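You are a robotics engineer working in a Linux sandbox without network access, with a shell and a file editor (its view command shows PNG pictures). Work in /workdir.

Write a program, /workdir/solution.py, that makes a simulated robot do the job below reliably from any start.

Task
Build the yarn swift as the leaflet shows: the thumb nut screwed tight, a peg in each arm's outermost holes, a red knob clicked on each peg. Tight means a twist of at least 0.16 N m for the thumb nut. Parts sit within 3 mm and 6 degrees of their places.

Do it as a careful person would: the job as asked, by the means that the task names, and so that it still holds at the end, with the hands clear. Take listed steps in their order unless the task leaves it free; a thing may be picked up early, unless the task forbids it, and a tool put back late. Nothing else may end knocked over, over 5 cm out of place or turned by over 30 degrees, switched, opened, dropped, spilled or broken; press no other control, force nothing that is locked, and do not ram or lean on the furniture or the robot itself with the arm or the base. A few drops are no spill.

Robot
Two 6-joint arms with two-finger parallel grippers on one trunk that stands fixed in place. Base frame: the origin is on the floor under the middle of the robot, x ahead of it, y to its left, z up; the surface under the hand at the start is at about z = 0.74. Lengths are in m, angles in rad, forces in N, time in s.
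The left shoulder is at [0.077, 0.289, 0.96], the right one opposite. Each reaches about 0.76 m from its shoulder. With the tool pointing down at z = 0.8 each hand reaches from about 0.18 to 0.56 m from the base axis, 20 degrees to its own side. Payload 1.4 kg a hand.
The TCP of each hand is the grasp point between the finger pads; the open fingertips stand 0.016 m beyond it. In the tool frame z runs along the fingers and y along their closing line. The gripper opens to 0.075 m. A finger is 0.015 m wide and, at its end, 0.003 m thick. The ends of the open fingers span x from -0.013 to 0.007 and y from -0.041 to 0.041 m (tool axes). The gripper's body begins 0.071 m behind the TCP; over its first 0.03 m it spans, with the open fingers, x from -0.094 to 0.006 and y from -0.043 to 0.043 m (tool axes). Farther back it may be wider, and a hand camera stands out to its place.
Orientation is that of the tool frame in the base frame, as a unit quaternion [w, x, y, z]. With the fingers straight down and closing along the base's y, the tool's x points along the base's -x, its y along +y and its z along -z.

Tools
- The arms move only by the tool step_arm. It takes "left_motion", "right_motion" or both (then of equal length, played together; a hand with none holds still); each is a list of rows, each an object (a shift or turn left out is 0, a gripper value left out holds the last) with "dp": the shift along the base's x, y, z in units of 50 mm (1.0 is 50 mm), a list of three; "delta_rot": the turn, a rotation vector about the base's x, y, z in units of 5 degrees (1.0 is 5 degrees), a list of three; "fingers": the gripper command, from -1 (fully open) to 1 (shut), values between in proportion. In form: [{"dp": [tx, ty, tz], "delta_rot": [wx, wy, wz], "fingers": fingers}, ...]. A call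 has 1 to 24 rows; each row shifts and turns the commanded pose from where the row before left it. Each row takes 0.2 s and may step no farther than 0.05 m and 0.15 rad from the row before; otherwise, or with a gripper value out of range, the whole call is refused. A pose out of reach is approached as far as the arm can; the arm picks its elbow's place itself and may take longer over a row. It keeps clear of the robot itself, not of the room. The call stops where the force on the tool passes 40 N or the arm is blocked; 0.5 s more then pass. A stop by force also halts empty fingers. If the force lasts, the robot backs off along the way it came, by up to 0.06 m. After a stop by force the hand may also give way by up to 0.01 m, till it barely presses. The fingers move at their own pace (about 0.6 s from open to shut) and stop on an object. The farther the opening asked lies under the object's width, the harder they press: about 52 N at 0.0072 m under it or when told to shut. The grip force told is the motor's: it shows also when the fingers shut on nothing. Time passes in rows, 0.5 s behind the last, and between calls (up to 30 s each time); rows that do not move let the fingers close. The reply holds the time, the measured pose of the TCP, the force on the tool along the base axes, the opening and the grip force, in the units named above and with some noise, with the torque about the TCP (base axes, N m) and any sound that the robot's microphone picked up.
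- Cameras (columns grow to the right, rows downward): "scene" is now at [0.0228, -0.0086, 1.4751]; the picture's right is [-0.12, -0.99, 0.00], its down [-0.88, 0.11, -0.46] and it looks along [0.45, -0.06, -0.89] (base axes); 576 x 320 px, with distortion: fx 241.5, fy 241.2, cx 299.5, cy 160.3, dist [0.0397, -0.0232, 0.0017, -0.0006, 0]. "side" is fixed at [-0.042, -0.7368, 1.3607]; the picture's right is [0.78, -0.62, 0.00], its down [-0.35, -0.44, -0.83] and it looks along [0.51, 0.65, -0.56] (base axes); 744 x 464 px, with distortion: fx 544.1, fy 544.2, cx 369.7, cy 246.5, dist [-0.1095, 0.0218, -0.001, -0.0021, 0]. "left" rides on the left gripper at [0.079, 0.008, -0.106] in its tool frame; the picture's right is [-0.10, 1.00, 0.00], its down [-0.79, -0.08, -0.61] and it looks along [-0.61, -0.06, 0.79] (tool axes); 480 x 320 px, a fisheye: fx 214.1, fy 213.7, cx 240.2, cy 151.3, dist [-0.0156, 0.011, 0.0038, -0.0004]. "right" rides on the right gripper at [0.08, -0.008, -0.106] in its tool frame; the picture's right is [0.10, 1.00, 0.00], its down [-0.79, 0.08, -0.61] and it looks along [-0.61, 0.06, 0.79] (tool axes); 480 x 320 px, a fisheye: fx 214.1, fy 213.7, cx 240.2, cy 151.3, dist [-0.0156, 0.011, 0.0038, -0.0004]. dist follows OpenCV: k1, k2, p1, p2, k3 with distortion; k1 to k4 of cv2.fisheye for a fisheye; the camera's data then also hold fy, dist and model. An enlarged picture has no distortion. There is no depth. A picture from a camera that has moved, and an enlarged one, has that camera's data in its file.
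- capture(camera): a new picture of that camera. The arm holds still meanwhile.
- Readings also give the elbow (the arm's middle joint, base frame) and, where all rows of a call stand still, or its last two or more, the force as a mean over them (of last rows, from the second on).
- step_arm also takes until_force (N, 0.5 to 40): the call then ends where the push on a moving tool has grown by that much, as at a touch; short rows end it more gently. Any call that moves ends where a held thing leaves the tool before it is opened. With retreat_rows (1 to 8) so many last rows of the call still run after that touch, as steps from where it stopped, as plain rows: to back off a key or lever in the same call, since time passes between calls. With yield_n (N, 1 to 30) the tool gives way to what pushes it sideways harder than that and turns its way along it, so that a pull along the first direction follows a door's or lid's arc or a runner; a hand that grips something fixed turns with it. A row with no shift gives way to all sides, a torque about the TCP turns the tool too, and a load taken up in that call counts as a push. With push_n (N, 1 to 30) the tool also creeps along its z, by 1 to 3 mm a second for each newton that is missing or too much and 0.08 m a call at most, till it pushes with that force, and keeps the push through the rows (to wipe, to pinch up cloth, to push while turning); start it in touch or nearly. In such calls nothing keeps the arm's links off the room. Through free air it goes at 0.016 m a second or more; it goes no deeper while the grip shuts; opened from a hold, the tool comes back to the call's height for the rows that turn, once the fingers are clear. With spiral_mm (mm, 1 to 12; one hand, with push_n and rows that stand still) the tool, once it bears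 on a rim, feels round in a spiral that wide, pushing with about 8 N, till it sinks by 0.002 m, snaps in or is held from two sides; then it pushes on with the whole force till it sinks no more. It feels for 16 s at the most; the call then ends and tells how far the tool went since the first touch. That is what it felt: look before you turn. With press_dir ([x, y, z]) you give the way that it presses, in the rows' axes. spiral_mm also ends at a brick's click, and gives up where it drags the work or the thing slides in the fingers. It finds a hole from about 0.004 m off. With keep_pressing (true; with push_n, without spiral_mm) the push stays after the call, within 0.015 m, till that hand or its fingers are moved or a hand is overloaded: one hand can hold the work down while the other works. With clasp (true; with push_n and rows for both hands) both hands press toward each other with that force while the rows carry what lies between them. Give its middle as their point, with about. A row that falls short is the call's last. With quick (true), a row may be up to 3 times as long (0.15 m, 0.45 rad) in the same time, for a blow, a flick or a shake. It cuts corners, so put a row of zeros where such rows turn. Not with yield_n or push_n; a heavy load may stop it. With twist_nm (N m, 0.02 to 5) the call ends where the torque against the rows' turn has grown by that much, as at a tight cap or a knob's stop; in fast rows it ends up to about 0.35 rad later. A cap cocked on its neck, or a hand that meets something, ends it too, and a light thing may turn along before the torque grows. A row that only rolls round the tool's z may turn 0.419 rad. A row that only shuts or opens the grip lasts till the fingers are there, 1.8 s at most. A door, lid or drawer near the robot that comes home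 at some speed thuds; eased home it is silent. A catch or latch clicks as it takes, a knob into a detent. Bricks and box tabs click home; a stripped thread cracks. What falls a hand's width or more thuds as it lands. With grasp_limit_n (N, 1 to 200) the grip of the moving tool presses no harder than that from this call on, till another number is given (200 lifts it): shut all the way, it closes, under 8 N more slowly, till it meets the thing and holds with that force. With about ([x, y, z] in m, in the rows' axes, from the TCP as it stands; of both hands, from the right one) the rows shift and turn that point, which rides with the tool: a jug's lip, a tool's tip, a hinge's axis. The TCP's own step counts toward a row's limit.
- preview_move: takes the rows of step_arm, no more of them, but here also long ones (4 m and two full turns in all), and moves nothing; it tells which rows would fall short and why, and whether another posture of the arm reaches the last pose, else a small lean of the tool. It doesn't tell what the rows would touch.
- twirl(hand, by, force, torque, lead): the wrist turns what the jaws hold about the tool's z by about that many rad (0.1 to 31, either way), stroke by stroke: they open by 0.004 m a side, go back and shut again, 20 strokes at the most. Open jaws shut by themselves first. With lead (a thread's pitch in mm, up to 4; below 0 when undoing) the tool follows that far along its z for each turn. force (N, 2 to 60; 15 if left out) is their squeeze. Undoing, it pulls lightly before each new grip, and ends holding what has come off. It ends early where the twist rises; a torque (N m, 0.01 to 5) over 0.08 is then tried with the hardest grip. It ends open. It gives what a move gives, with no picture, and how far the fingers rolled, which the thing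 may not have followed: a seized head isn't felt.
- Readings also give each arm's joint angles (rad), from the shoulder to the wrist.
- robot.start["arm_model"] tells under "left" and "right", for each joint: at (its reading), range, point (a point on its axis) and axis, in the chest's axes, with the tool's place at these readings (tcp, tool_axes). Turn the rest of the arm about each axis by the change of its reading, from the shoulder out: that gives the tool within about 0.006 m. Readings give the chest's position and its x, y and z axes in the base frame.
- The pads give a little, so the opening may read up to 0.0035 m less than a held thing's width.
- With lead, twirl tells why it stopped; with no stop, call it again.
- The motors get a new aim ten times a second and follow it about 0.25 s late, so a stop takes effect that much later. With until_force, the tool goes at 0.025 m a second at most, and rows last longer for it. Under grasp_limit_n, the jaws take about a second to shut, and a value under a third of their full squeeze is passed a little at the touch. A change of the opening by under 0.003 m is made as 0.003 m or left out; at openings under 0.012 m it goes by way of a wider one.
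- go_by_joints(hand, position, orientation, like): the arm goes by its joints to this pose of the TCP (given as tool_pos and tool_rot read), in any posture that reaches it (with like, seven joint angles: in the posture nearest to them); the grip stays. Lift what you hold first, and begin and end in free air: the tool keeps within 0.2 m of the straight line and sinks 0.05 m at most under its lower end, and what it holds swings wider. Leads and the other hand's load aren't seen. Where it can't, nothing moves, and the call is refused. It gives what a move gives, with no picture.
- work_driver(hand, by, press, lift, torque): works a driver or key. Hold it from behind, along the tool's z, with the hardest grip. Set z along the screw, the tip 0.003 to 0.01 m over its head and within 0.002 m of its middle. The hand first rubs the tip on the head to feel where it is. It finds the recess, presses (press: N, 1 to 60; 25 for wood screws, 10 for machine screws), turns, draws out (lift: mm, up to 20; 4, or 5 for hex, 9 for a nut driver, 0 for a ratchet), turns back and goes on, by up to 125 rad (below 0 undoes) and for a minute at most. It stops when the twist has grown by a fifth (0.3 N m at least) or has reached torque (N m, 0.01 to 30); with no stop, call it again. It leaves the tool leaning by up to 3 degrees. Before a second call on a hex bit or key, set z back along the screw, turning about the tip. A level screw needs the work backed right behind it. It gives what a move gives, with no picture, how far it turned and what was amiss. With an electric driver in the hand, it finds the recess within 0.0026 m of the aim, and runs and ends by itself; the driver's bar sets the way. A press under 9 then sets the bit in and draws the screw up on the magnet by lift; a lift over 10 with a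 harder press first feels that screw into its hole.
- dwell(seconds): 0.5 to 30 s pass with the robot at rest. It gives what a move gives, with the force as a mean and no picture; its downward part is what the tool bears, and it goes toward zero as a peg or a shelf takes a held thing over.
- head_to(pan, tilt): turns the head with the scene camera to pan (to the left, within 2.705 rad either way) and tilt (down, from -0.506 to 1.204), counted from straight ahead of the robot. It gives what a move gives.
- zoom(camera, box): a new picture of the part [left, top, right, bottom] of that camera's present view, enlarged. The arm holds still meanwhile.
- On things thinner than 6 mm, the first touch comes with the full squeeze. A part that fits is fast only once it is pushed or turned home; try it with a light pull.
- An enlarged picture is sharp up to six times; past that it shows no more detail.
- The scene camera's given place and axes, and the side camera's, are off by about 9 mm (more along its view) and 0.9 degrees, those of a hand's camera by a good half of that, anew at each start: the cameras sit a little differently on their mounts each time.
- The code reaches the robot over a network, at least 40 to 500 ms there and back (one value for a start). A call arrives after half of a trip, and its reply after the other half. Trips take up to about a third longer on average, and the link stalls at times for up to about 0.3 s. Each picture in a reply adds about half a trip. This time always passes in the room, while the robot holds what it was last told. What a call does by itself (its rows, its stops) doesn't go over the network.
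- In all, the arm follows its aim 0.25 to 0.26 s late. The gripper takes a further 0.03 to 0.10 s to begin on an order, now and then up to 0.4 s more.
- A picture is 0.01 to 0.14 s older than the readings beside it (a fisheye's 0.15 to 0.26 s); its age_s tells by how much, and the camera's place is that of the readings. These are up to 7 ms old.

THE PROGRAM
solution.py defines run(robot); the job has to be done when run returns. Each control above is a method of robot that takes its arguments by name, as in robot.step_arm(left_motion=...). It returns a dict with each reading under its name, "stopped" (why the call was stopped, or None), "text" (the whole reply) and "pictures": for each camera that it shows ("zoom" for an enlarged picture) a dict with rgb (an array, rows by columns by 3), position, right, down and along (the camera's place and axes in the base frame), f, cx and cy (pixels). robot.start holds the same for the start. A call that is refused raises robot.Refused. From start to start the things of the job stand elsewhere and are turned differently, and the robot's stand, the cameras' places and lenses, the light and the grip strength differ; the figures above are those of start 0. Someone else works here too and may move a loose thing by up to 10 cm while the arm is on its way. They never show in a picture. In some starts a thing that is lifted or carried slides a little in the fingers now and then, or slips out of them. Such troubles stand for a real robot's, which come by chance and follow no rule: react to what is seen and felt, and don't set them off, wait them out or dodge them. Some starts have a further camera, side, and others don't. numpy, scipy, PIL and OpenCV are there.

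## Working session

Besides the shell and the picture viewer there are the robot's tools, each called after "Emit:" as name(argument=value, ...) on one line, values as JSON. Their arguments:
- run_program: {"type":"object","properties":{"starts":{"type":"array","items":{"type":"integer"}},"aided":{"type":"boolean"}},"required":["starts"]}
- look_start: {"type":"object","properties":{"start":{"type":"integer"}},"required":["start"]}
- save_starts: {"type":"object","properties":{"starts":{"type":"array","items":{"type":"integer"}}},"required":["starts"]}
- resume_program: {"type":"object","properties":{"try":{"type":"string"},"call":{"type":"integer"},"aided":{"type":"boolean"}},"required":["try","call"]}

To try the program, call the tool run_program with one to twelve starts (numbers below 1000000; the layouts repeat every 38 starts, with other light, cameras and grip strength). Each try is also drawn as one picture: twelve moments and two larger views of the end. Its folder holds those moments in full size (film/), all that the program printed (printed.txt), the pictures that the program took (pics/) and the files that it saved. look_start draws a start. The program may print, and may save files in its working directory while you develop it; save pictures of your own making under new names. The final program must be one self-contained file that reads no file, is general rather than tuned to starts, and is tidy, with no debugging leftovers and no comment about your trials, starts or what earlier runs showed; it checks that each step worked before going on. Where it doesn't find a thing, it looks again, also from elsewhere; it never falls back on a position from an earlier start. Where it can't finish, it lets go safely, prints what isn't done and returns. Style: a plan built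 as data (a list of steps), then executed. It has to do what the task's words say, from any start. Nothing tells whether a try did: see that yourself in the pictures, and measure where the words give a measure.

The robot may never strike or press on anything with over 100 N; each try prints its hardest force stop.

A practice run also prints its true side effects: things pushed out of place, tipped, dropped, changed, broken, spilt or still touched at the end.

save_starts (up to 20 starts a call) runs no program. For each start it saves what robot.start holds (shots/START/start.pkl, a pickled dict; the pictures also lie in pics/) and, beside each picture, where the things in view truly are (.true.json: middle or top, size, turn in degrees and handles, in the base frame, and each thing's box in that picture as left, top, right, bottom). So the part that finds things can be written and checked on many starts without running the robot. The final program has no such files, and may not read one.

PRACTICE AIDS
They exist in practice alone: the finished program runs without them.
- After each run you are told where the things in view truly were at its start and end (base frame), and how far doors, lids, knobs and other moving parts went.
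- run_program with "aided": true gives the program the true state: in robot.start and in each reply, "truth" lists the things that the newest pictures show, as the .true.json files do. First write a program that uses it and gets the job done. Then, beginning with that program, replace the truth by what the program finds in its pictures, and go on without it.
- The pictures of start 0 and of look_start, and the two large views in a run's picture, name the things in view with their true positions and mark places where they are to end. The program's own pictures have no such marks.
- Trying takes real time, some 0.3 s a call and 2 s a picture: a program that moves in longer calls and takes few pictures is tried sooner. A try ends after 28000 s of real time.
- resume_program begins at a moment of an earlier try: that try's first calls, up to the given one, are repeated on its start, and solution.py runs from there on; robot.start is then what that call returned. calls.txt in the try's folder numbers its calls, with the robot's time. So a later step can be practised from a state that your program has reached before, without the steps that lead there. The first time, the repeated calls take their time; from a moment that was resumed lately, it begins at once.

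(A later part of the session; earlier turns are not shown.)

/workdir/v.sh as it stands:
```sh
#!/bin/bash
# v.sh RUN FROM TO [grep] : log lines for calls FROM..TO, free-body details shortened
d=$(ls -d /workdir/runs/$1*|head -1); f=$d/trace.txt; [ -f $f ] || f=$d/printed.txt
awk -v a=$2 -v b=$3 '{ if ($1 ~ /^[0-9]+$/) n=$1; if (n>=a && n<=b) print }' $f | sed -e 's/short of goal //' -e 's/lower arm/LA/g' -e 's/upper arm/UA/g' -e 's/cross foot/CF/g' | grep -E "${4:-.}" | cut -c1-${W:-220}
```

Emit:
run_program(starts=[2,3,4,5,9,10,11,12], aided=true)

```text
start 2: the program ran to its end; ended at 1372 s after 727 calls; force stops 0; side effects: none; picture: runs/039_start2/film.png
truly, at the start (base frame, m): cross foot middle [0.505, 0.295, 0.758], turned -88.0 degrees; swift spacer middle [0.37, 0.16, 0.766], turned -90.0 degrees; thrust washer middle [0.425, 0.21, 0.76], turned -90.0 degrees; swift arm middle [0.575, 0.235, 0.758], turned -90.0 degrees; swift arm middle [0.575, -0.195, 0.758], turned -90.0 degrees; swift peg middle [0.49, -0.212, 0.796], turned -90.0 degrees; swift peg middle [0.49, -0.257, 0.796], turned -90.0 degrees; swift peg middle [0.49, -0.302, 0.796], turned -90.0 degrees; swift peg middle [0.49, -0.347, 0.796], turned -90.0 degrees; thumb nut middle [0.291, 0.227, 0.758], turned 99.0 degrees; peg knob middle [0.306, -0.039, 0.759], turned -17.0 degrees; peg knob middle [0.517, -0.124, 0.759], turned -103.0 degrees; peg knob middle [0.307, -0.325, 0.759], turned -17.0 degrees; peg knob middle [0.393, -0.404, 0.75], turned 139.0 degrees; swift foot middle [0.435, 0.02, 0.794], turned -45.0 degrees; swift project board middle [0.445, 0.02, 0.753], turned -90.0 degrees
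truly, at the end (base frame, m): cross foot middle [0.404, 0.052, 0.758], turned -123.0 degrees; swift spacer middle [0.404, 0.052, 0.784], turned -110.0 degrees; thrust washer middle [0.404, 0.051, 0.804], turned -151.0 degrees; swift arm middle [0.404, 0.051, 0.816], turned 148.0 degrees; swift arm middle [0.404, 0.051, 0.816], turned 57.0 degrees; swift peg middle [0.268, 0.137, 0.854], turned 103.0 degrees; swift peg middle [0.318, -0.083, 0.854], turned 69.0 degrees; swift peg middle [0.49, 0.186, 0.854], turned 136.0 degrees; swift peg middle [0.539, -0.034, 0.854], turned 160.0 degrees; thumb nut middle [0.404, 0.052, 0.836], turned 4.0 degrees; peg knob middle [0.49, 0.186, 0.901], turned -76.0 degrees; peg knob middle [0.318, -0.083, 0.901], turned 20.0 degrees; peg knob middle [0.539, -0.034, 0.901], turned 119.0 degrees; peg knob middle [0.268, 0.137, 0.901], turned -73.0 degrees; swift foot middle [0.404, 0.052, 0.794], turned -33.0 degrees; red jumper middle [0.483, -0.649, 0.767], its own corners (two of the hem, then the upper outer ends) [[0.492, -0.556, 0.745], [0.536, -0.761, 0.742], [0.473, -0.67, 0.741], [0.461, -0.657, 0.741]], the middle of its top edge [0.555, -0.673, 0.742], 15% lying open
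 688 the knob did not go in; once more
 727 The yarn swift is built.
 727 total calls 727 real 2156s cpu 114 {'head_to': 1, 'step_arm': 1752, 'capture': 107, 'zoom': 138}

start 3: the program ran to its end; ended at 1010 s after 634 calls; force stops 0; side effects: none; picture: runs/039_start3/film.png
truly, at the start (base frame, m): cross foot middle [0.555, 0.145, 0.758], turned -88.0 degrees; swift spacer middle [0.387, 0.103, 0.766], turned -34.0 degrees; thrust washer middle [0.475, 0.06, 0.76], turned -90.0 degrees; swift arm middle [0.625, 0.085, 0.758], turned -90.0 degrees; swift arm middle [0.625, -0.345, 0.758], turned -90.0 degrees; swift peg middle [0.54, -0.363, 0.796], turned -90.0 degrees; swift peg middle [0.54, -0.408, 0.796], turned -90.0 degrees; swift peg middle [0.54, -0.453, 0.796], turned -90.0 degrees; swift peg middle [0.54, -0.498, 0.796], turned -90.0 degrees; thumb nut middle [0.483, 0.222, 0.758], turned 75.0 degrees; peg knob middle [0.556, -0.318, 0.759], turned 123.0 degrees; peg knob middle [0.456, -0.505, 0.759], turned -114.0 degrees; peg knob middle [0.504, -0.513, 0.759], turned 120.0 degrees; peg knob middle [0.488, -0.457, 0.759], turned -42.0 degrees
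truly, at the end (base frame, m): cross foot middle [0.442, -0.131, 0.758], turned -60.0 degrees; swift spacer middle [0.442, -0.131, 0.784], turned -49.0 degrees; thrust washer middle [0.442, -0.131, 0.804], turned -55.0 degrees; swift arm middle [0.442, -0.131, 0.816], turned 28.0 degrees; swift arm middle [0.442, -0.131, 0.816], turned -62.0 degrees; swift peg middle [0.301, -0.207, 0.854], turned 41.0 degrees; swift peg middle [0.583, -0.055, 0.854], turned 13.0 degrees; swift peg middle [0.517, -0.272, 0.855], turned -33.0 degrees; swift peg middle [0.367, 0.01, 0.853], turned 62.0 degrees; thumb nut middle [0.442, -0.131, 0.836], turned 65.0 degrees; peg knob middle [0.366, 0.011, 0.9], turned 106.0 degrees; peg knob middle [0.301, -0.207, 0.901], turned 49.0 degrees; peg knob middle [0.583, -0.055, 0.901], turned -126.0 degrees; peg knob middle [0.517, -0.272, 0.902], turned 80.0 degrees; swift foot middle [0.442, -0.131, 0.794], turned 29.0 degrees; swift project board middle [0.495, -0.13, 0.753], turned -90.0 degrees
truly, parts that move: second right window handle turns from 0 (shut) to 90 (open) degrees: 0 at the start, 0 to 0 on the way, 0 at the end
 114 put the washer on the bolt: the washer has turned in the fingers, or its place has
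 634 The yarn swift is built.
 634 total calls 634 real 1720s cpu 108 {'head_to': 1, 'step_arm': 1395, 'capture': 75, 'zoom': 90}

start 4: the program ran to its end; ended at 1449 s after 853 calls; force stops 0; side effects: none; picture: runs/039_start4/film.png
truly, at the start (base frame, m): cross foot middle [0.455, 0.145, 0.758], turned -88.0 degrees; swift spacer middle [0.245, 0.137, 0.766], turned -77.0 degrees; thrust washer middle [0.375, 0.06, 0.76], turned -90.0 degrees; swift arm middle [0.525, 0.085, 0.758], turned -90.0 degrees; swift arm middle [0.525, -0.345, 0.758], turned -90.0 degrees; swift peg middle [0.44, -0.363, 0.796], turned -90.0 degrees; swift peg middle [0.44, -0.408, 0.796], turned -90.0 degrees; swift peg middle [0.44, -0.453, 0.796], turned -90.0 degrees; swift peg middle [0.44, -0.498, 0.796], turned -90.0 degrees; thumb nut middle [0.313, 0.14, 0.758], turned 152.0 degrees; peg knob middle [0.256, -0.208, 0.759], turned -139.0 degrees; peg knob middle [0.381, -0.361, 0.759], turned 111.0 degrees; peg knob middle [0.238, -0.493, 0.759], turned 111.0 degrees; peg knob middle [0.343, -0.467, 0.759], turned 104.0 degrees; swift foot middle [0.385, -0.13, 0.794], turned -45.0 degrees; swift project board middle [0.395, -0.13, 0.753], turned -90.0 degrees
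truly, at the end (base frame, m): cross foot middle [0.386, -0.144, 0.758], turned 147.0 degrees; swift spacer middle [0.386, -0.143, 0.784], turned -31.0 degrees; thrust washer middle [0.386, -0.143, 0.804], turned 12.0 degrees; swift arm middle [0.386, -0.144, 0.816], turned 58.0 degrees; swift arm middle [0.386, -0.144, 0.816], turned 150.0 degrees; swift peg middle [0.471, -0.008, 0.854], turned 23.0 degrees; swift peg middle [0.301, -0.28, 0.854], turned 70.0 degrees; swift peg middle [0.248, -0.062, 0.853], turned -153.0 degrees; swift peg middle [0.524, -0.225, 0.855], turned 5.0 degrees; thumb nut middle [0.387, -0.143, 0.836], turned -146.0 degrees; peg knob middle [0.524, -0.225, 0.902], turned -3.0 degrees; peg knob middle [0.47, -0.008, 0.901], turned 75.0 degrees; peg knob middle [0.301, -0.28, 0.901], turned -49.0 degrees; peg knob middle [0.247, -0.062, 0.9], turned 46.0 degrees; swift foot middle [0.387, -0.143, 0.794], turned 57.0 degrees; swift project board middle [0.395, -0.13, 0.753], turned -90.0 degrees
 506 push peg 4 into an outermost hole: the peg cannot be lined up from here
 534 push peg 2 into an outermost hole: the peg has turned in the fingers, or its place has
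 853 The yarn swift is built.
 853 total calls 853 real 2463s cpu 154 {'head_to': 0, 'step_arm': 1983, 'capture': 122, 'zoom': 159}

start 5: the program ran to its end; ended at 1086 s after 739 calls; force stops 1, the hardest at 40 N; side effects: none; picture: runs/039_start5/film.png
truly, at the start (base frame, m): cross foot middle [0.505, 0.145, 0.758], turned -88.0 degrees; swift spacer middle [0.338, 0.114, 0.766], turned -73.0 degrees; thrust washer middle [0.425, 0.06, 0.76], turned -90.0 degrees; swift arm middle [0.575, 0.085, 0.758], turned -90.0 degrees; swift arm middle [0.575, -0.345, 0.758], turned -90.0 degrees; swift peg middle [0.49, -0.363, 0.796], turned -90.0 degrees; swift peg middle [0.49, -0.408, 0.796], turned -90.0 degrees; swift peg middle [0.49, -0.453, 0.796], turned -90.0 degrees; swift peg middle [0.49, -0.498, 0.796], turned -90.0 degrees; thumb nut middle [0.33, 0.017, 0.758], turned 65.0 degrees; peg knob middle [0.418, -0.49, 0.759], turned -171.0 degrees; peg knob middle [0.318, -0.533, 0.759], turned 53.0 degrees; peg knob middle [0.314, -0.341, 0.759], turned 150.0 degrees; peg knob middle [0.272, -0.47, 0.75], turned -116.0 degrees; red jumper middle [0.483, -0.799, 0.767], its own corners (two of the hem, then the upper outer ends) [[0.492, -0.706, 0.745], [0.535, -0.911, 0.742], [0.472, -0.82, 0.741], [0.46, -0.807, 0.741]], the middle of its top edge [0.555, -0.824, 0.742], 15% lying open
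truly, at the end (base frame, m): cross foot middle [0.408, -0.103, 0.758], turned -75.0 degrees; swift spacer middle [0.408, -0.103, 0.784], turned -106.0 degrees; thrust washer middle [0.408, -0.103, 0.804], turned -106.0 degrees; swift arm middle [0.408, -0.103, 0.816], turned 107.0 degrees; swift arm middle [0.408, -0.103, 0.816], turned -164.0 degrees; swift peg middle [0.561, -0.059, 0.855], turned 14.0 degrees; swift peg middle [0.253, -0.147, 0.853], turned 68.0 degrees; swift peg middle [0.454, -0.256, 0.854], turned -74.0 degrees; swift peg middle [0.362, 0.051, 0.854], turned 65.0 degrees; thumb nut middle [0.408, -0.103, 0.836], turned 49.0 degrees; peg knob middle [0.362, 0.051, 0.901], turned -100.0 degrees; peg knob middle [0.365, -0.445, 0.761], turned -17.0 degrees; peg knob middle [0.314, -0.341, 0.759], turned 150.0 degrees; peg knob middle [0.272, -0.47, 0.75], turned -116.0 degrees; swift foot middle [0.408, -0.103, 0.794], turned 14.0 degrees; swift project board middle [0.445, -0.13, 0.753], turned -90.0 degrees
 555 the knob did not go in; once more
 559 click knob 1 onto a peg: the knob has turned in the fingers, or its place has
 572 click knob 1 onto a peg: the knob has turned in the fingers, or its place has
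 645 click knob 2 onto a peg: the knob has turned in the fingers, or its place has
 668 the knob did not go in; once more
 690 the knob did not go in; once more
 713 click knob 2 onto a peg: the knob cannot be lined up from here
 716 find the parts: the right hand did not arrive
 735 click knob 2 onto a peg: the fingers have not closed on the knob
 739 Not done: click knob 2 onto a peg; click knob 3 onto a peg; click knob 4 onto a peg; turn the arms into line with the feet; take the hands away and check the swift
 739 total calls 739 real 1852s cpu 111 {'head_to': 1, 'step_arm': 1513, 'capture': 78, 'zoom': 101}

start 9: the program ran to its end; ended at 299 s after 202 calls; force stops 0; side effects: sw arm is still touched; picture: runs/039_start9/film.png
truly, at the start (base frame, m): cross foot middle [0.455, 0.245, 0.758], turned -88.0 degrees; swift spacer middle [0.386, 0.279, 0.766], turned -124.0 degrees; thrust washer middle [0.375, 0.16, 0.76], turned -90.0 degrees; swift arm middle [0.525, 0.185, 0.758], turned -90.0 degrees; swift arm middle [0.525, -0.245, 0.758], turned -90.0 degrees; swift peg middle [0.44, -0.262, 0.796], turned -90.0 degrees; swift peg middle [0.44, -0.307, 0.796], turned -90.0 degrees; swift peg middle [0.44, -0.352, 0.796], turned -90.0 degrees; swift peg middle [0.44, -0.397, 0.796], turned -90.0 degrees; thumb nut middle [0.319, 0.32, 0.758], turned 168.0 degrees; peg knob middle [0.343, -0.46, 0.75], turned -122.0 degrees; peg knob middle [0.347, -0.183, 0.759], turned -158.0 degrees; peg knob middle [0.243, -0.024, 0.759], turned -143.0 degrees; peg knob middle [0.282, -0.264, 0.759], turned -17.0 degrees; swift foot middle [0.385, -0.03, 0.794], turned -45.0 degrees; swift project board middle [0.395, -0.03, 0.753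], turned -90.0 degrees
truly, at the end (base frame, m): cross foot middle [0.381, -0.028, 0.758], turned 45.0 degrees; swift spacer middle [0.38, -0.028, 0.784], turned -168.0 degrees; thrust washer middle [0.381, -0.027, 0.804], turned -82.0 degrees; swift arm middle [0.328, 0.317, 0.999], turned 0.0 degrees; swift arm middle [0.381, -0.028, 0.815], turned -104.0 degrees; swift peg middle [0.44, -0.262, 0.796], turned -90.0 degrees; swift peg middle [0.44, -0.307, 0.796], turned -90.0 degrees; swift peg middle [0.44, -0.352, 0.796], turned -90.0 degrees; swift peg middle [0.44, -0.397, 0.796], turned -90.0 degrees; thumb nut middle [0.319, 0.32, 0.758], turned 168.0 degrees; peg knob middle [0.343, -0.46, 0.75], turned -122.0 degrees; peg knob middle [0.347, -0.183, 0.759], turned -158.0 degrees; peg knob middle [0.354, -0.274, 0.759], turned -174.0 degrees; peg knob middle [0.282, -0.264, 0.759], turned -17.0 degrees; swift foot middle [0.381, -0.028, 0.794], turned -45.0 degrees; swift project board middle [0.395, -0.03, 0.753], turned -90.0 degrees
 144 the lower arm did not go in; once more
 193 lap the other arm over it: the upper arm has turned in the fingers, or its place has
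 199 lap the other arm over it: there is no place to set the upper arm down
 202 lap the other arm over it: there is no place to set the upper arm down
 202 Not done: lap the other arm over it; put the thumb nut on the bolt; screw the thumb nut tight; push peg 1 into an outermost hole; push peg 2 into an outermost hole; push peg 3 into an outermost hole; 
 202 total calls 202 real 425s cpu 57 {'head_to': 1, 'step_arm': 260, 'capture': 29, 'zoom': 29}

start 10: the program ran to its end; ended at 318 s after 226 calls; force stops 0; side effects: none; picture: runs/039_start10/film.png
truly, at the start (base frame, m): cross foot middle [0.555, 0.245, 0.758], turned -88.0 degrees; swift spacer middle [0.489, 0.309, 0.766], turned -143.0 degrees; thrust washer middle [0.475, 0.16, 0.76], turned -90.0 degrees; swift arm middle [0.625, 0.185, 0.758], turned -90.0 degrees; swift arm middle [0.625, -0.245, 0.758], turned -90.0 degrees; swift peg middle [0.54, -0.263, 0.796], turned -90.0 degrees; swift peg middle [0.54, -0.308, 0.796], turned -90.0 degrees; swift peg middle [0.54, -0.353, 0.796], turned -90.0 degrees; swift peg middle [0.54, -0.398, 0.796], turned -90.0 degrees; thumb nut middle [0.317, -0.058, 0.749], turned -9.0 degrees; peg knob middle [0.382, -0.25, 0.759], turned 128.0 degrees; peg knob middle [0.344, -0.366, 0.759], turned -171.0 degrees; peg knob middle [0.346, -0.428, 0.759], turned 24.0 degrees; peg knob middle [0.43, -0.395, 0.759], turned 77.0 degrees; swift foot middle [0.485, -0.03, 0.794], turned -45.0 degrees; swift project board middle [0.495, -0.03, 0.753], turned -90.0 degrees
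truly, at the end (base frame, m): cross foot middle [0.375, 0.206, 0.758], turned -75.0 degrees; swift spacer middle [0.489, 0.309, 0.766], turned -143.0 degrees; thrust washer middle [0.475, 0.16, 0.76], turned -90.0 degrees; swift arm middle [0.625, 0.185, 0.758], turned -90.0 degrees; swift arm middle [0.625, -0.245, 0.758], turned -90.0 degrees; swift peg middle [0.54, -0.263, 0.796], turned -90.0 degrees; swift peg middle [0.54, -0.308, 0.796], turned -90.0 degrees; swift peg middle [0.54, -0.353, 0.796], turned -90.0 degrees; swift peg middle [0.54, -0.398, 0.796], turned -90.0 degrees; thumb nut middle [0.317, -0.058, 0.749], turned -9.0 degrees; peg knob middle [0.382, -0.25, 0.759], turned 128.0 degrees; peg knob middle [0.344, -0.366, 0.759], turned -171.0 degrees; peg knob middle [0.346, -0.428, 0.759], turned 24.0 degrees; peg knob middle [0.43, -0.395, 0.759], turned 76.0 degrees
  40 lap the cross foot over the foot: the fingers have not closed on the cross foot
  82 the cross foot did not go in; once more
 100 the cross foot did not go in; once more
 118 the cross foot did not go in; once more
 142 the cross foot did not go in; once more
 143 lap the cross foot over the foot: the cross foot does not go in
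 168 the cross foot did not go in; once more
 190 the cross foot did not go in; once more
 215 lap the cross foot over the foot: the cross foot cannot be lined up from here
 226 Not done: lap the cross foot over the foot; put the spacer on the bolt; put the washer on the bolt; put the arm with its notch up on the bolt; lap the other arm over it; put the thumb nut on the bolt;
 226 total calls 226 real 520s cpu 47 {'head_to': 1, 'step_arm': 366, 'capture': 32, 'zoom': 33}

start 11: the program ran to its end; ended at 966 s after 559 calls; force stops 0; side effects: sw peg on the floor; picture: runs/039_start11/film.png
truly, at the start (base frame, m): cross foot middle [0.455, 0.195, 0.758], turned -88.0 degrees; swift spacer middle [0.226, 0.05, 0.764], turned -77.0 degrees; thrust washer middle [0.375, 0.11, 0.76], turned -90.0 degrees; swift arm middle [0.525, 0.135, 0.758], turned -90.0 degrees; swift arm middle [0.525, -0.295, 0.758], turned -90.0 degrees; swift peg middle [0.44, -0.313, 0.796], turned -90.0 degrees; swift peg middle [0.44, -0.358, 0.796], turned -90.0 degrees; swift peg middle [0.44, -0.403, 0.796], turned -90.0 degrees; swift peg middle [0.44, -0.448, 0.796], turned -90.0 degrees; thumb nut middle [0.24, 0.208, 0.758], turned 61.0 degrees; peg knob middle [0.429, -0.225, 0.759], turned -97.0 degrees; peg knob middle [0.483, -0.349, 0.759], turned -81.0 degrees; peg knob middle [0.225, -0.122, 0.755], turned -120.0 degrees; peg knob middle [0.387, -0.277, 0.759], turned 156.0 degrees; swift foot middle [0.385, -0.08, 0.794], turned -45.0 degrees; swift project board middle [0.395, -0.08, 0.753], turned -90.0 degrees
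truly, at the end (base frame, m): cross foot middle [0.368, -0.157, 0.758], turned 64.0 degrees; swift spacer middle [0.368, -0.157, 0.784], turned -115.0 degrees; thrust washer middle [0.368, -0.157, 0.804], turned -85.0 degrees; swift arm middle [0.368, -0.156, 0.816], turned -25.0 degrees; swift arm middle [0.368, -0.156, 0.816], turned 64.0 degrees; swift peg middle [0.278, -0.094, 0.007], turned -90.0 degrees; swift peg middle [0.438, -0.012, 0.853], turned -83.0 degrees; swift peg middle [0.222, -0.09, 0.854], turned -14.0 degrees; swift peg middle [0.514, -0.223, 0.854], turned -36.0 degrees; thumb nut middle [0.368, -0.157, 0.836], turned 19.0 degrees; peg knob middle [0.429, -0.225, 0.759], turned -97.0 degrees; peg knob middle [0.483, -0.349, 0.759], turned -81.0 degrees; peg knob middle [0.355, -0.438, 0.759], turned 131.0 degrees; peg knob middle [0.387, -0.277, 0.759], turned 156.0 degrees; swift foot middle [0.368, -0.157, 0.794], turned -27.0 degrees; swift project board middle [0.395, -0.08, 0.753], turned -90.0 degrees
 452 push peg 4 into an outermost hole: the right hand did not arrive
 523 push peg 4 into an outermost hole: no hand can take the peg
 556 push peg 4 into an outermost hole: no hand can take the peg
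 559 Not done: push peg 4 into an outermost hole; click knob 1 onto a peg; click knob 2 onto a peg; click knob 3 onto a peg; click knob 4 onto a peg; turn the arms into line with the feet; take the hands a
 559 total calls 559 real 1537s cpu 127 {'head_to': 1, 'step_arm': 1201, 'capture': 70, 'zoom': 94}

start 12: the program ran to its end; ended at 1027 s after 634 calls; force stops 0; side effects: none; picture: runs/039_start12/film.png
truly, at the start (base frame, m): cross foot middle [0.505, 0.345, 0.758], turned -88.0 degrees; swift spacer middle [0.305, 0.37, 0.766], turned -102.0 degrees; thrust washer middle [0.425, 0.26, 0.76], turned -90.0 degrees; swift arm middle [0.575, 0.285, 0.758], turned -90.0 degrees; swift arm middle [0.575, -0.145, 0.758], turned -90.0 degrees; swift peg middle [0.49, -0.162, 0.796], turned -90.0 degrees; swift peg middle [0.49, -0.207, 0.796], turned -90.0 degrees; swift peg middle [0.49, -0.252, 0.796], turned -90.0 degrees; swift peg middle [0.49, -0.297, 0.796], turned -90.0 degrees; thumb nut middle [0.298, 0.244, 0.758], turned -46.0 degrees; peg knob middle [0.298, 0.034, 0.759], turned 107.0 degrees; peg knob middle [0.344, -0.156, 0.759], turned -34.0 degrees; peg knob middle [0.465, -0.071, 0.759], turned 134.0 degrees; peg knob middle [0.387, -0.205, 0.759], turned 51.0 degrees; swift foot middle [0.435, 0.07, 0.794], turned -45.0 degrees; swift project board middle [0.445, 0.07, 0.753], turned -90.0 degrees
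truly, at the end (base frame, m): cross foot middle [0.438, 0.072, 0.758], turned -145.0 degrees; swift spacer middle [0.438, 0.071, 0.784], turned -140.0 degrees; thrust washer middle [0.438, 0.071, 0.804], turned -136.0 degrees; swift arm middle [0.437, 0.072, 0.816], turned -54.0 degrees; swift arm middle [0.437, 0.071, 0.816], turned 38.0 degrees; swift peg middle [0.343, 0.201, 0.854], turned 94.0 degrees; swift peg middle [0.532, -0.058, 0.854], turned 142.0 degrees; swift peg middle [0.31, -0.026, 0.853], turned -151.0 degrees; swift peg middle [0.564, 0.169, 0.855], turned 138.0 degrees; thumb nut middle [0.438, 0.072, 0.836], turned -73.0 degrees; peg knob middle [0.564, 0.169, 0.902], turned 33.0 degrees; peg knob middle [0.532, -0.058, 0.901], turned -127.0 degrees; peg knob middle [0.31, -0.026, 0.9], turned -116.0 degrees; peg knob middle [0.343, 0.201, 0.901], turned -5.0 degrees; red jumper middle [0.483, -0.599, 0.767], its own corners (two of the hem, then the upper outer ends) [[0.492, -0.506, 0.745], [0.536, -0.711, 0.742], [0.473, -0.62, 0.741], [0.461, -0.607, 0.741]], the middle of its top edge [0.555, -0.623, 0.742], 15% lying open; swift foot middle [0.438, 0.072, 0.794], turned -56.0 degrees
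 634 The yarn swift is built.
 634 total calls 634 real 1729s cpu 106 {'head_to': 1, 'step_arm': 1415, 'capture': 79, 'zoom': 87}
```

```bash
cd /workdir && cat ev.py | head -30; W=175 ./v.sh 039_start10 13 104 | grep -v -E "forget" | head -80
```

```text
"""ev.py RUN : calls at which a thing that is not in a hand moved or tipped noticeably (truth)"""
exec(open('rp.py').read())
import re
for d in sorted(glob.glob('runs/%s*'%sys.argv[1])):
    st,log=logof(d); print(d)
    m=re.findall(r"^RESUME=\('[^']*', ?(\d+)\)",open(d+'/solution.py').read(),re.M); base=int(m[-1]) if m else 0
    last={}; hands={h:(np.array(st[h+'_tool_pos']),st[h+'_opening']) for h in('left','right')}
    for i,(n,k,r) in enumerate(log,base+1):
        old=dict(hands)
        for h in hands:
            if h+'_tool_pos' in r: hands[h]=(np.array(r[h+'_tool_pos']),r[h+'_opening'])
        for t in r.get('truth',[]):
            if 'centre' not in t or not any(w in t['name'] for w in('swift','knob','nut','washer','foot')): continue
            c=np.array(t['centre']); L=last.setdefault(t['name'],[])
            near=min(L,key=lambda e:np.linalg.norm(e[0]-c),default=None)
            if near is not None and np.linalg.norm(near[0]-c)<0.012 and abs(min(near[1],180-near[1])-min(t['tilt'],180-t['tilt']))<15: near[0]=c; near[1]=t['tilt']; continue
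            held=any(np.linalg.norm(p-c)<0.07 and o>0.006 for p,o in list(hands.values())+list(old.values()))
            L.append([c,t['tilt']])
            if i>base+12 and not held and ('peg' in t['name'] and t['tilt']>12 or t['name']!='swift peg' and c[2]<0.79 or c[2]<0.7): print('  ',i,n,t['name'],np.round(c*1000).astype(int),'t',t['tilt'],r.get('heard',''))
        if r.get('heard') and 'snap' not in str(r['heard']): print('  ',i,'HEARD',r['heard'])
        if r.get('stopped'): print('  ',i,'STOPPED',r['stopped'])
  13   calibrate right [-5.5  4.8  2.6] mm [-0.32  0.08  0.13] deg off [-6.3 -5.7 2.7 -0.4 -2.9 2.1]
#### done: find the parts 13 calls
== checkpoint real 77s call 13
  13 take <c13.6 left foot@[476, -37, 749] pitch 16 along -37 roll 0 tilt 0>
  14  travel right [260, -370, 1010] off [3.3 -2.4 -2.0 0 -0.3 0.7]
  15  travel left [437, 2, 817] off [1.3 3.3 0.9 0.4 -0.1 0.7]
  15  inspect left foot@[476, -37, 749]
  17   look [7.1 1.4 0.7 0.9 0.4 -0.2] board 0.98 | foot [1.0 -0.7 0 0 0 0.2] 0.93/413 E[-9,-8,0]y1t0/0
  20  trim 2 x [3.0 -5.2 2.8 -0.8 -1.0 0] -> [-0.4 0.5 -1.4 -0.1 -0.1 0] left 0.9
  21  grip 0.000 ->0.0294
  22  -> take True
  22 set_down left 
  23  travel left [393, -26, 799] off [7.9 -4.3 9.0 -1.2 -1.5 0.3]
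  25  look [0.8 6.6 -2.4 -0.2 0.5 0] board 0.89 | foot [0.3 -2.9 0.8 0 -0.4 0.1] 0.84/345 E[-9,-8,0]y1t2/2
  26  soft  [2.7 -1.4 -1.6 -0.3 -0.3 -0.1] F [0.5 1.1 1.7] tz -0.10 open 0.0294
  26  let_go left 0.050
  27   grip 0.042 ->0.0423
  28  inspect left foot@[431, -35, 749]
  30   look [1.0 0.5 0.7 0.1 -0.1 0] board 0.78 | foot [0.4 1.0 0 0 0 -0.1] 0.97/431 E[-10,-8,0]y0t0/0
#### done: set the foot within reach 17 calls
== checkpoint real 112s call 30
  30 relocate nut@[312, -67, 744]
  30  take <c3.0 left nut@[312, -67, 744] pitch 4 along 0 roll 0 tilt 17>
  31   travel left [287, -62, 811] off [3.8 -2.4 2.9 -0.1 -0.1 0.3]
  31   inspect left nut@[312, -67, 744]
  33    look [-4.3 -6.3 0.6 -0.1 -0.9 -0.1] board 1.00 | nut [-2.7 -1.7 0.9 0 -0.1 -0.2] 0.44/114 E[-11,-7,4]t18/0
  33   -> take False
#### done: clear the room for the swift 3 calls
== checkpoint real 117s call 33
  33 take <c5.0 left CF@[543, 239, 749] pitch -8 along 28 roll -5 tilt 0>
  35  travel left [536, 274, 820] off [1.9 -5.7 -3.7 -0.5 -0.1 -1.0]
  35  inspect left CF@[543, 239, 749]
  37   look [-2.2 0.8 2.5 -1.7 0.5 -0.3] board 0.98 | CF [-0.6 -0.2 0 0 0 -0.1] 0.86/292 E[-11,-7,0]y0t0/0
  39  trim 1 x [-0.1 -0.9 -1.5 0 -0.4 0] -> [-1.1 -0.6 -1.2 0 0.1 0.1] left 0.8
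  40  grip 0.000 ->0.0000
lap the CF over the foot: the fingers have not closed on the CF
  40 recover
  41  soft  [0 -0.3 -0.3 0 0 0] F [-2.8 -0.2 -0.9] tz 0.01 open 0.0000
  42  grip 0.014 ->0.0141
  43  soft  [-5.0 -0.8 -6.7 0 0.9 0] F [-0.1 0.4 -2.0] tz 0.00 open 0.0141
== checkpoint real 128s call 43
  44 travel left [260, 370, 1010] off [0.5 4.6 -6.1 -0.5 1.7 0.1]
#### done: find the parts 4 calls
== checkpoint real 132s call 47
  47 take <c5.4 left CF@[544, 238, 749] pitch 0 along 27 roll 5 tilt 0>
  48  travel left [539, 211, 819] off [0.6 1.8 8.1 0 -0.2 0.7]
  48  inspect left CF@[544, 238, 749]
  50   look [3 -11 -0 0 -1 0] board 0.97 | CF [0.9 9.5 0 0 0 -1.8] 0.91/258 E[-12,-6,0]y1t0/0
  50  -> take False
  50 take <c5.4 left CF@[553, 238, 749] pitch 0 along 27 roll 5 tilt 0>
  51  travel left [547, 211, 819] off [-3.5 -4.8 -3.3 0.3 0.7 -0.5]
  51  inspect left CF@[553, 238, 749]
  53   look [0.6 -2.0 0.4 0 -0.1 -0.2] board 0.97 | CF [-0.3 0.3 0 0 0 -0.2] 0.97/357 E[-12,-6,0]y0t0/0
  55  trim 1 x [1.5 -0.2 -2.7 -0.1 -0.3 0.1] -> [-0.8 -0.6 -1.0 0.1 0.3 0] left 0.7
  56  grip 0.000 ->0.0294
  57  -> take True
  57 insert left foot@[432, -35, 749] 
  59  travel left [439, -9, 872] off [-0.8 -4.4 5.2 -0.5 -0.4 -0.1]
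  59  line_up left foot@[432, -35, 749]  0.081  0
  61   look [-8 20 -3 0 1 0] board 1.00 | CF [0.5 -2.5 3.0 0.4 0.1 -0.5] 0.83/276 E[-10,-8,3]y0t2/4 | foot [-0.4 0.3 0 0 0 0.1] 0.83/246 E[-10,-8,0]y1t0/0
  67   trim 6 x [6 -24 -9 -1 -3 0] -> [0.1 0.5 0.6 0.1 -0.3 1.1] left 0.9
  69   look [-0.4 -1.3 0.2 -0.1 0 -0.1] board 0.96 | CF [0.2 -0.2 -0.4 -0.7 0.4 0.1] 0.82/274 E[-10,-8,3]y0t1/7 | foot [0.1 0.1 0 0 0 0] 0.83/272 E[-10,-8,0]y1t0/0
  70   trim 1 x [0.5 1.7 0.8 0.7 0.3 1.2] -> [-0.3 -0.5 0.6 0.3 0.1 0] left 0.7
  72   look [-0.6 -1.0 -0.4 -0.1 0.1 -0.1] board 1.00 | CF [0 0 -0.1 0 0.1 0] 0.81/273 E[-10,-8,3]y0t1/7 | foot [0.2 -0.1 0 0 0 -0.1] 0.84/273 E[-10,-8,0]y1t0/0
  72   trim 0 x [0.6 0.4 1.1 0.4 0 0.1] -> [0.6 0.4 1.1 0.4 0 0.1] left 0.8
  73  soft  [-0.7 0.9 -4.0 0.5 0.5 0] F [-3.1 2.7 0.1] tz -0.01 open 0.0294
  73  slide_down left  
  74   soft  [0.3 1.2 -4.1 0.3 0.2 0.1] F [0.2 -0.3 1.4] tz -0.12 open 0.0294
  75   soft  [-0.9 0.1 -3.2 0.1 0.1 -0.1] F [-0.5 -1.1 1.3] tz 0.01 open 0.0294
  76   soft  [0.7 1.9 -1.9 0.2 0.3 0.2] F [-2.5 0.9 0] tz -0.01 open 0.0294
  77   soft  [0 0.1 -2.0 0.2 0.1 -0.1] F [-3.0 1.8 0.7] tz -0.06 open 0.0294
  79   look [-0.3 0 1.5 0.1 -0.5 0] board 1.00 | CF [-0.7 -0.2 -1.6 0 -1.6 0.2] 0.74/227 E[-11,-9,1]y1t2/6 | foot [0.1 0.3 0 0 0 0.1] 0.76/442 E[-9,-7,0]y1t0/0
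  79   trim 0 x [0.2 1.1 -1.9 -1.4 1.0 -0.2] -> [0.2 1.1 -1.9 -1.4 1.0 -0.2] left 0.7
  80   soft  [0 1.6 -8.0 0.4 0.1 0.3] F [-1.3 0.1 2.7] tz 0.13 open 0.0294
  81   push 5 [-0.2 0.5 -6.6 0 0 0.1] F [-2.3 0.2 9.3] tz -0.10 open 0.0294
  82   soft  [0.7 2.6 -3.7 0.4 0 0.2] F [-2.1 2.0 -0.9] tz -0.01 open 0.0294
  82   -> slide_down False
the CF did not go in; once more
  83  soft  [-2.5 -1.4 -0.8 -0.4 0.1 -0.6] F [1.1 -0.6 -3.7] tz -0.06 open 0.0294
  83  line_up left foot@[433, -34, 749]  0.081  -0.002
```

```bash
cd /workdir && wc -l src/*.py && ls runs | tail -12
```

```text
   135 src/a_geom.py
   255 src/b_model.py
   270 src/c_vision.py
   263 src/d_arm.py
   178 src/e_find.py
   229 src/f_bench.py
   308 src/g_hands.py
   335 src/h_skills.py
   219 src/i_plan.py
  2192 total
036_start51
036_start56
037_start44
038_start44
039_start10
039_start11
039_start12
039_start2
039_start3
039_start4
039_start5
039_start9
```

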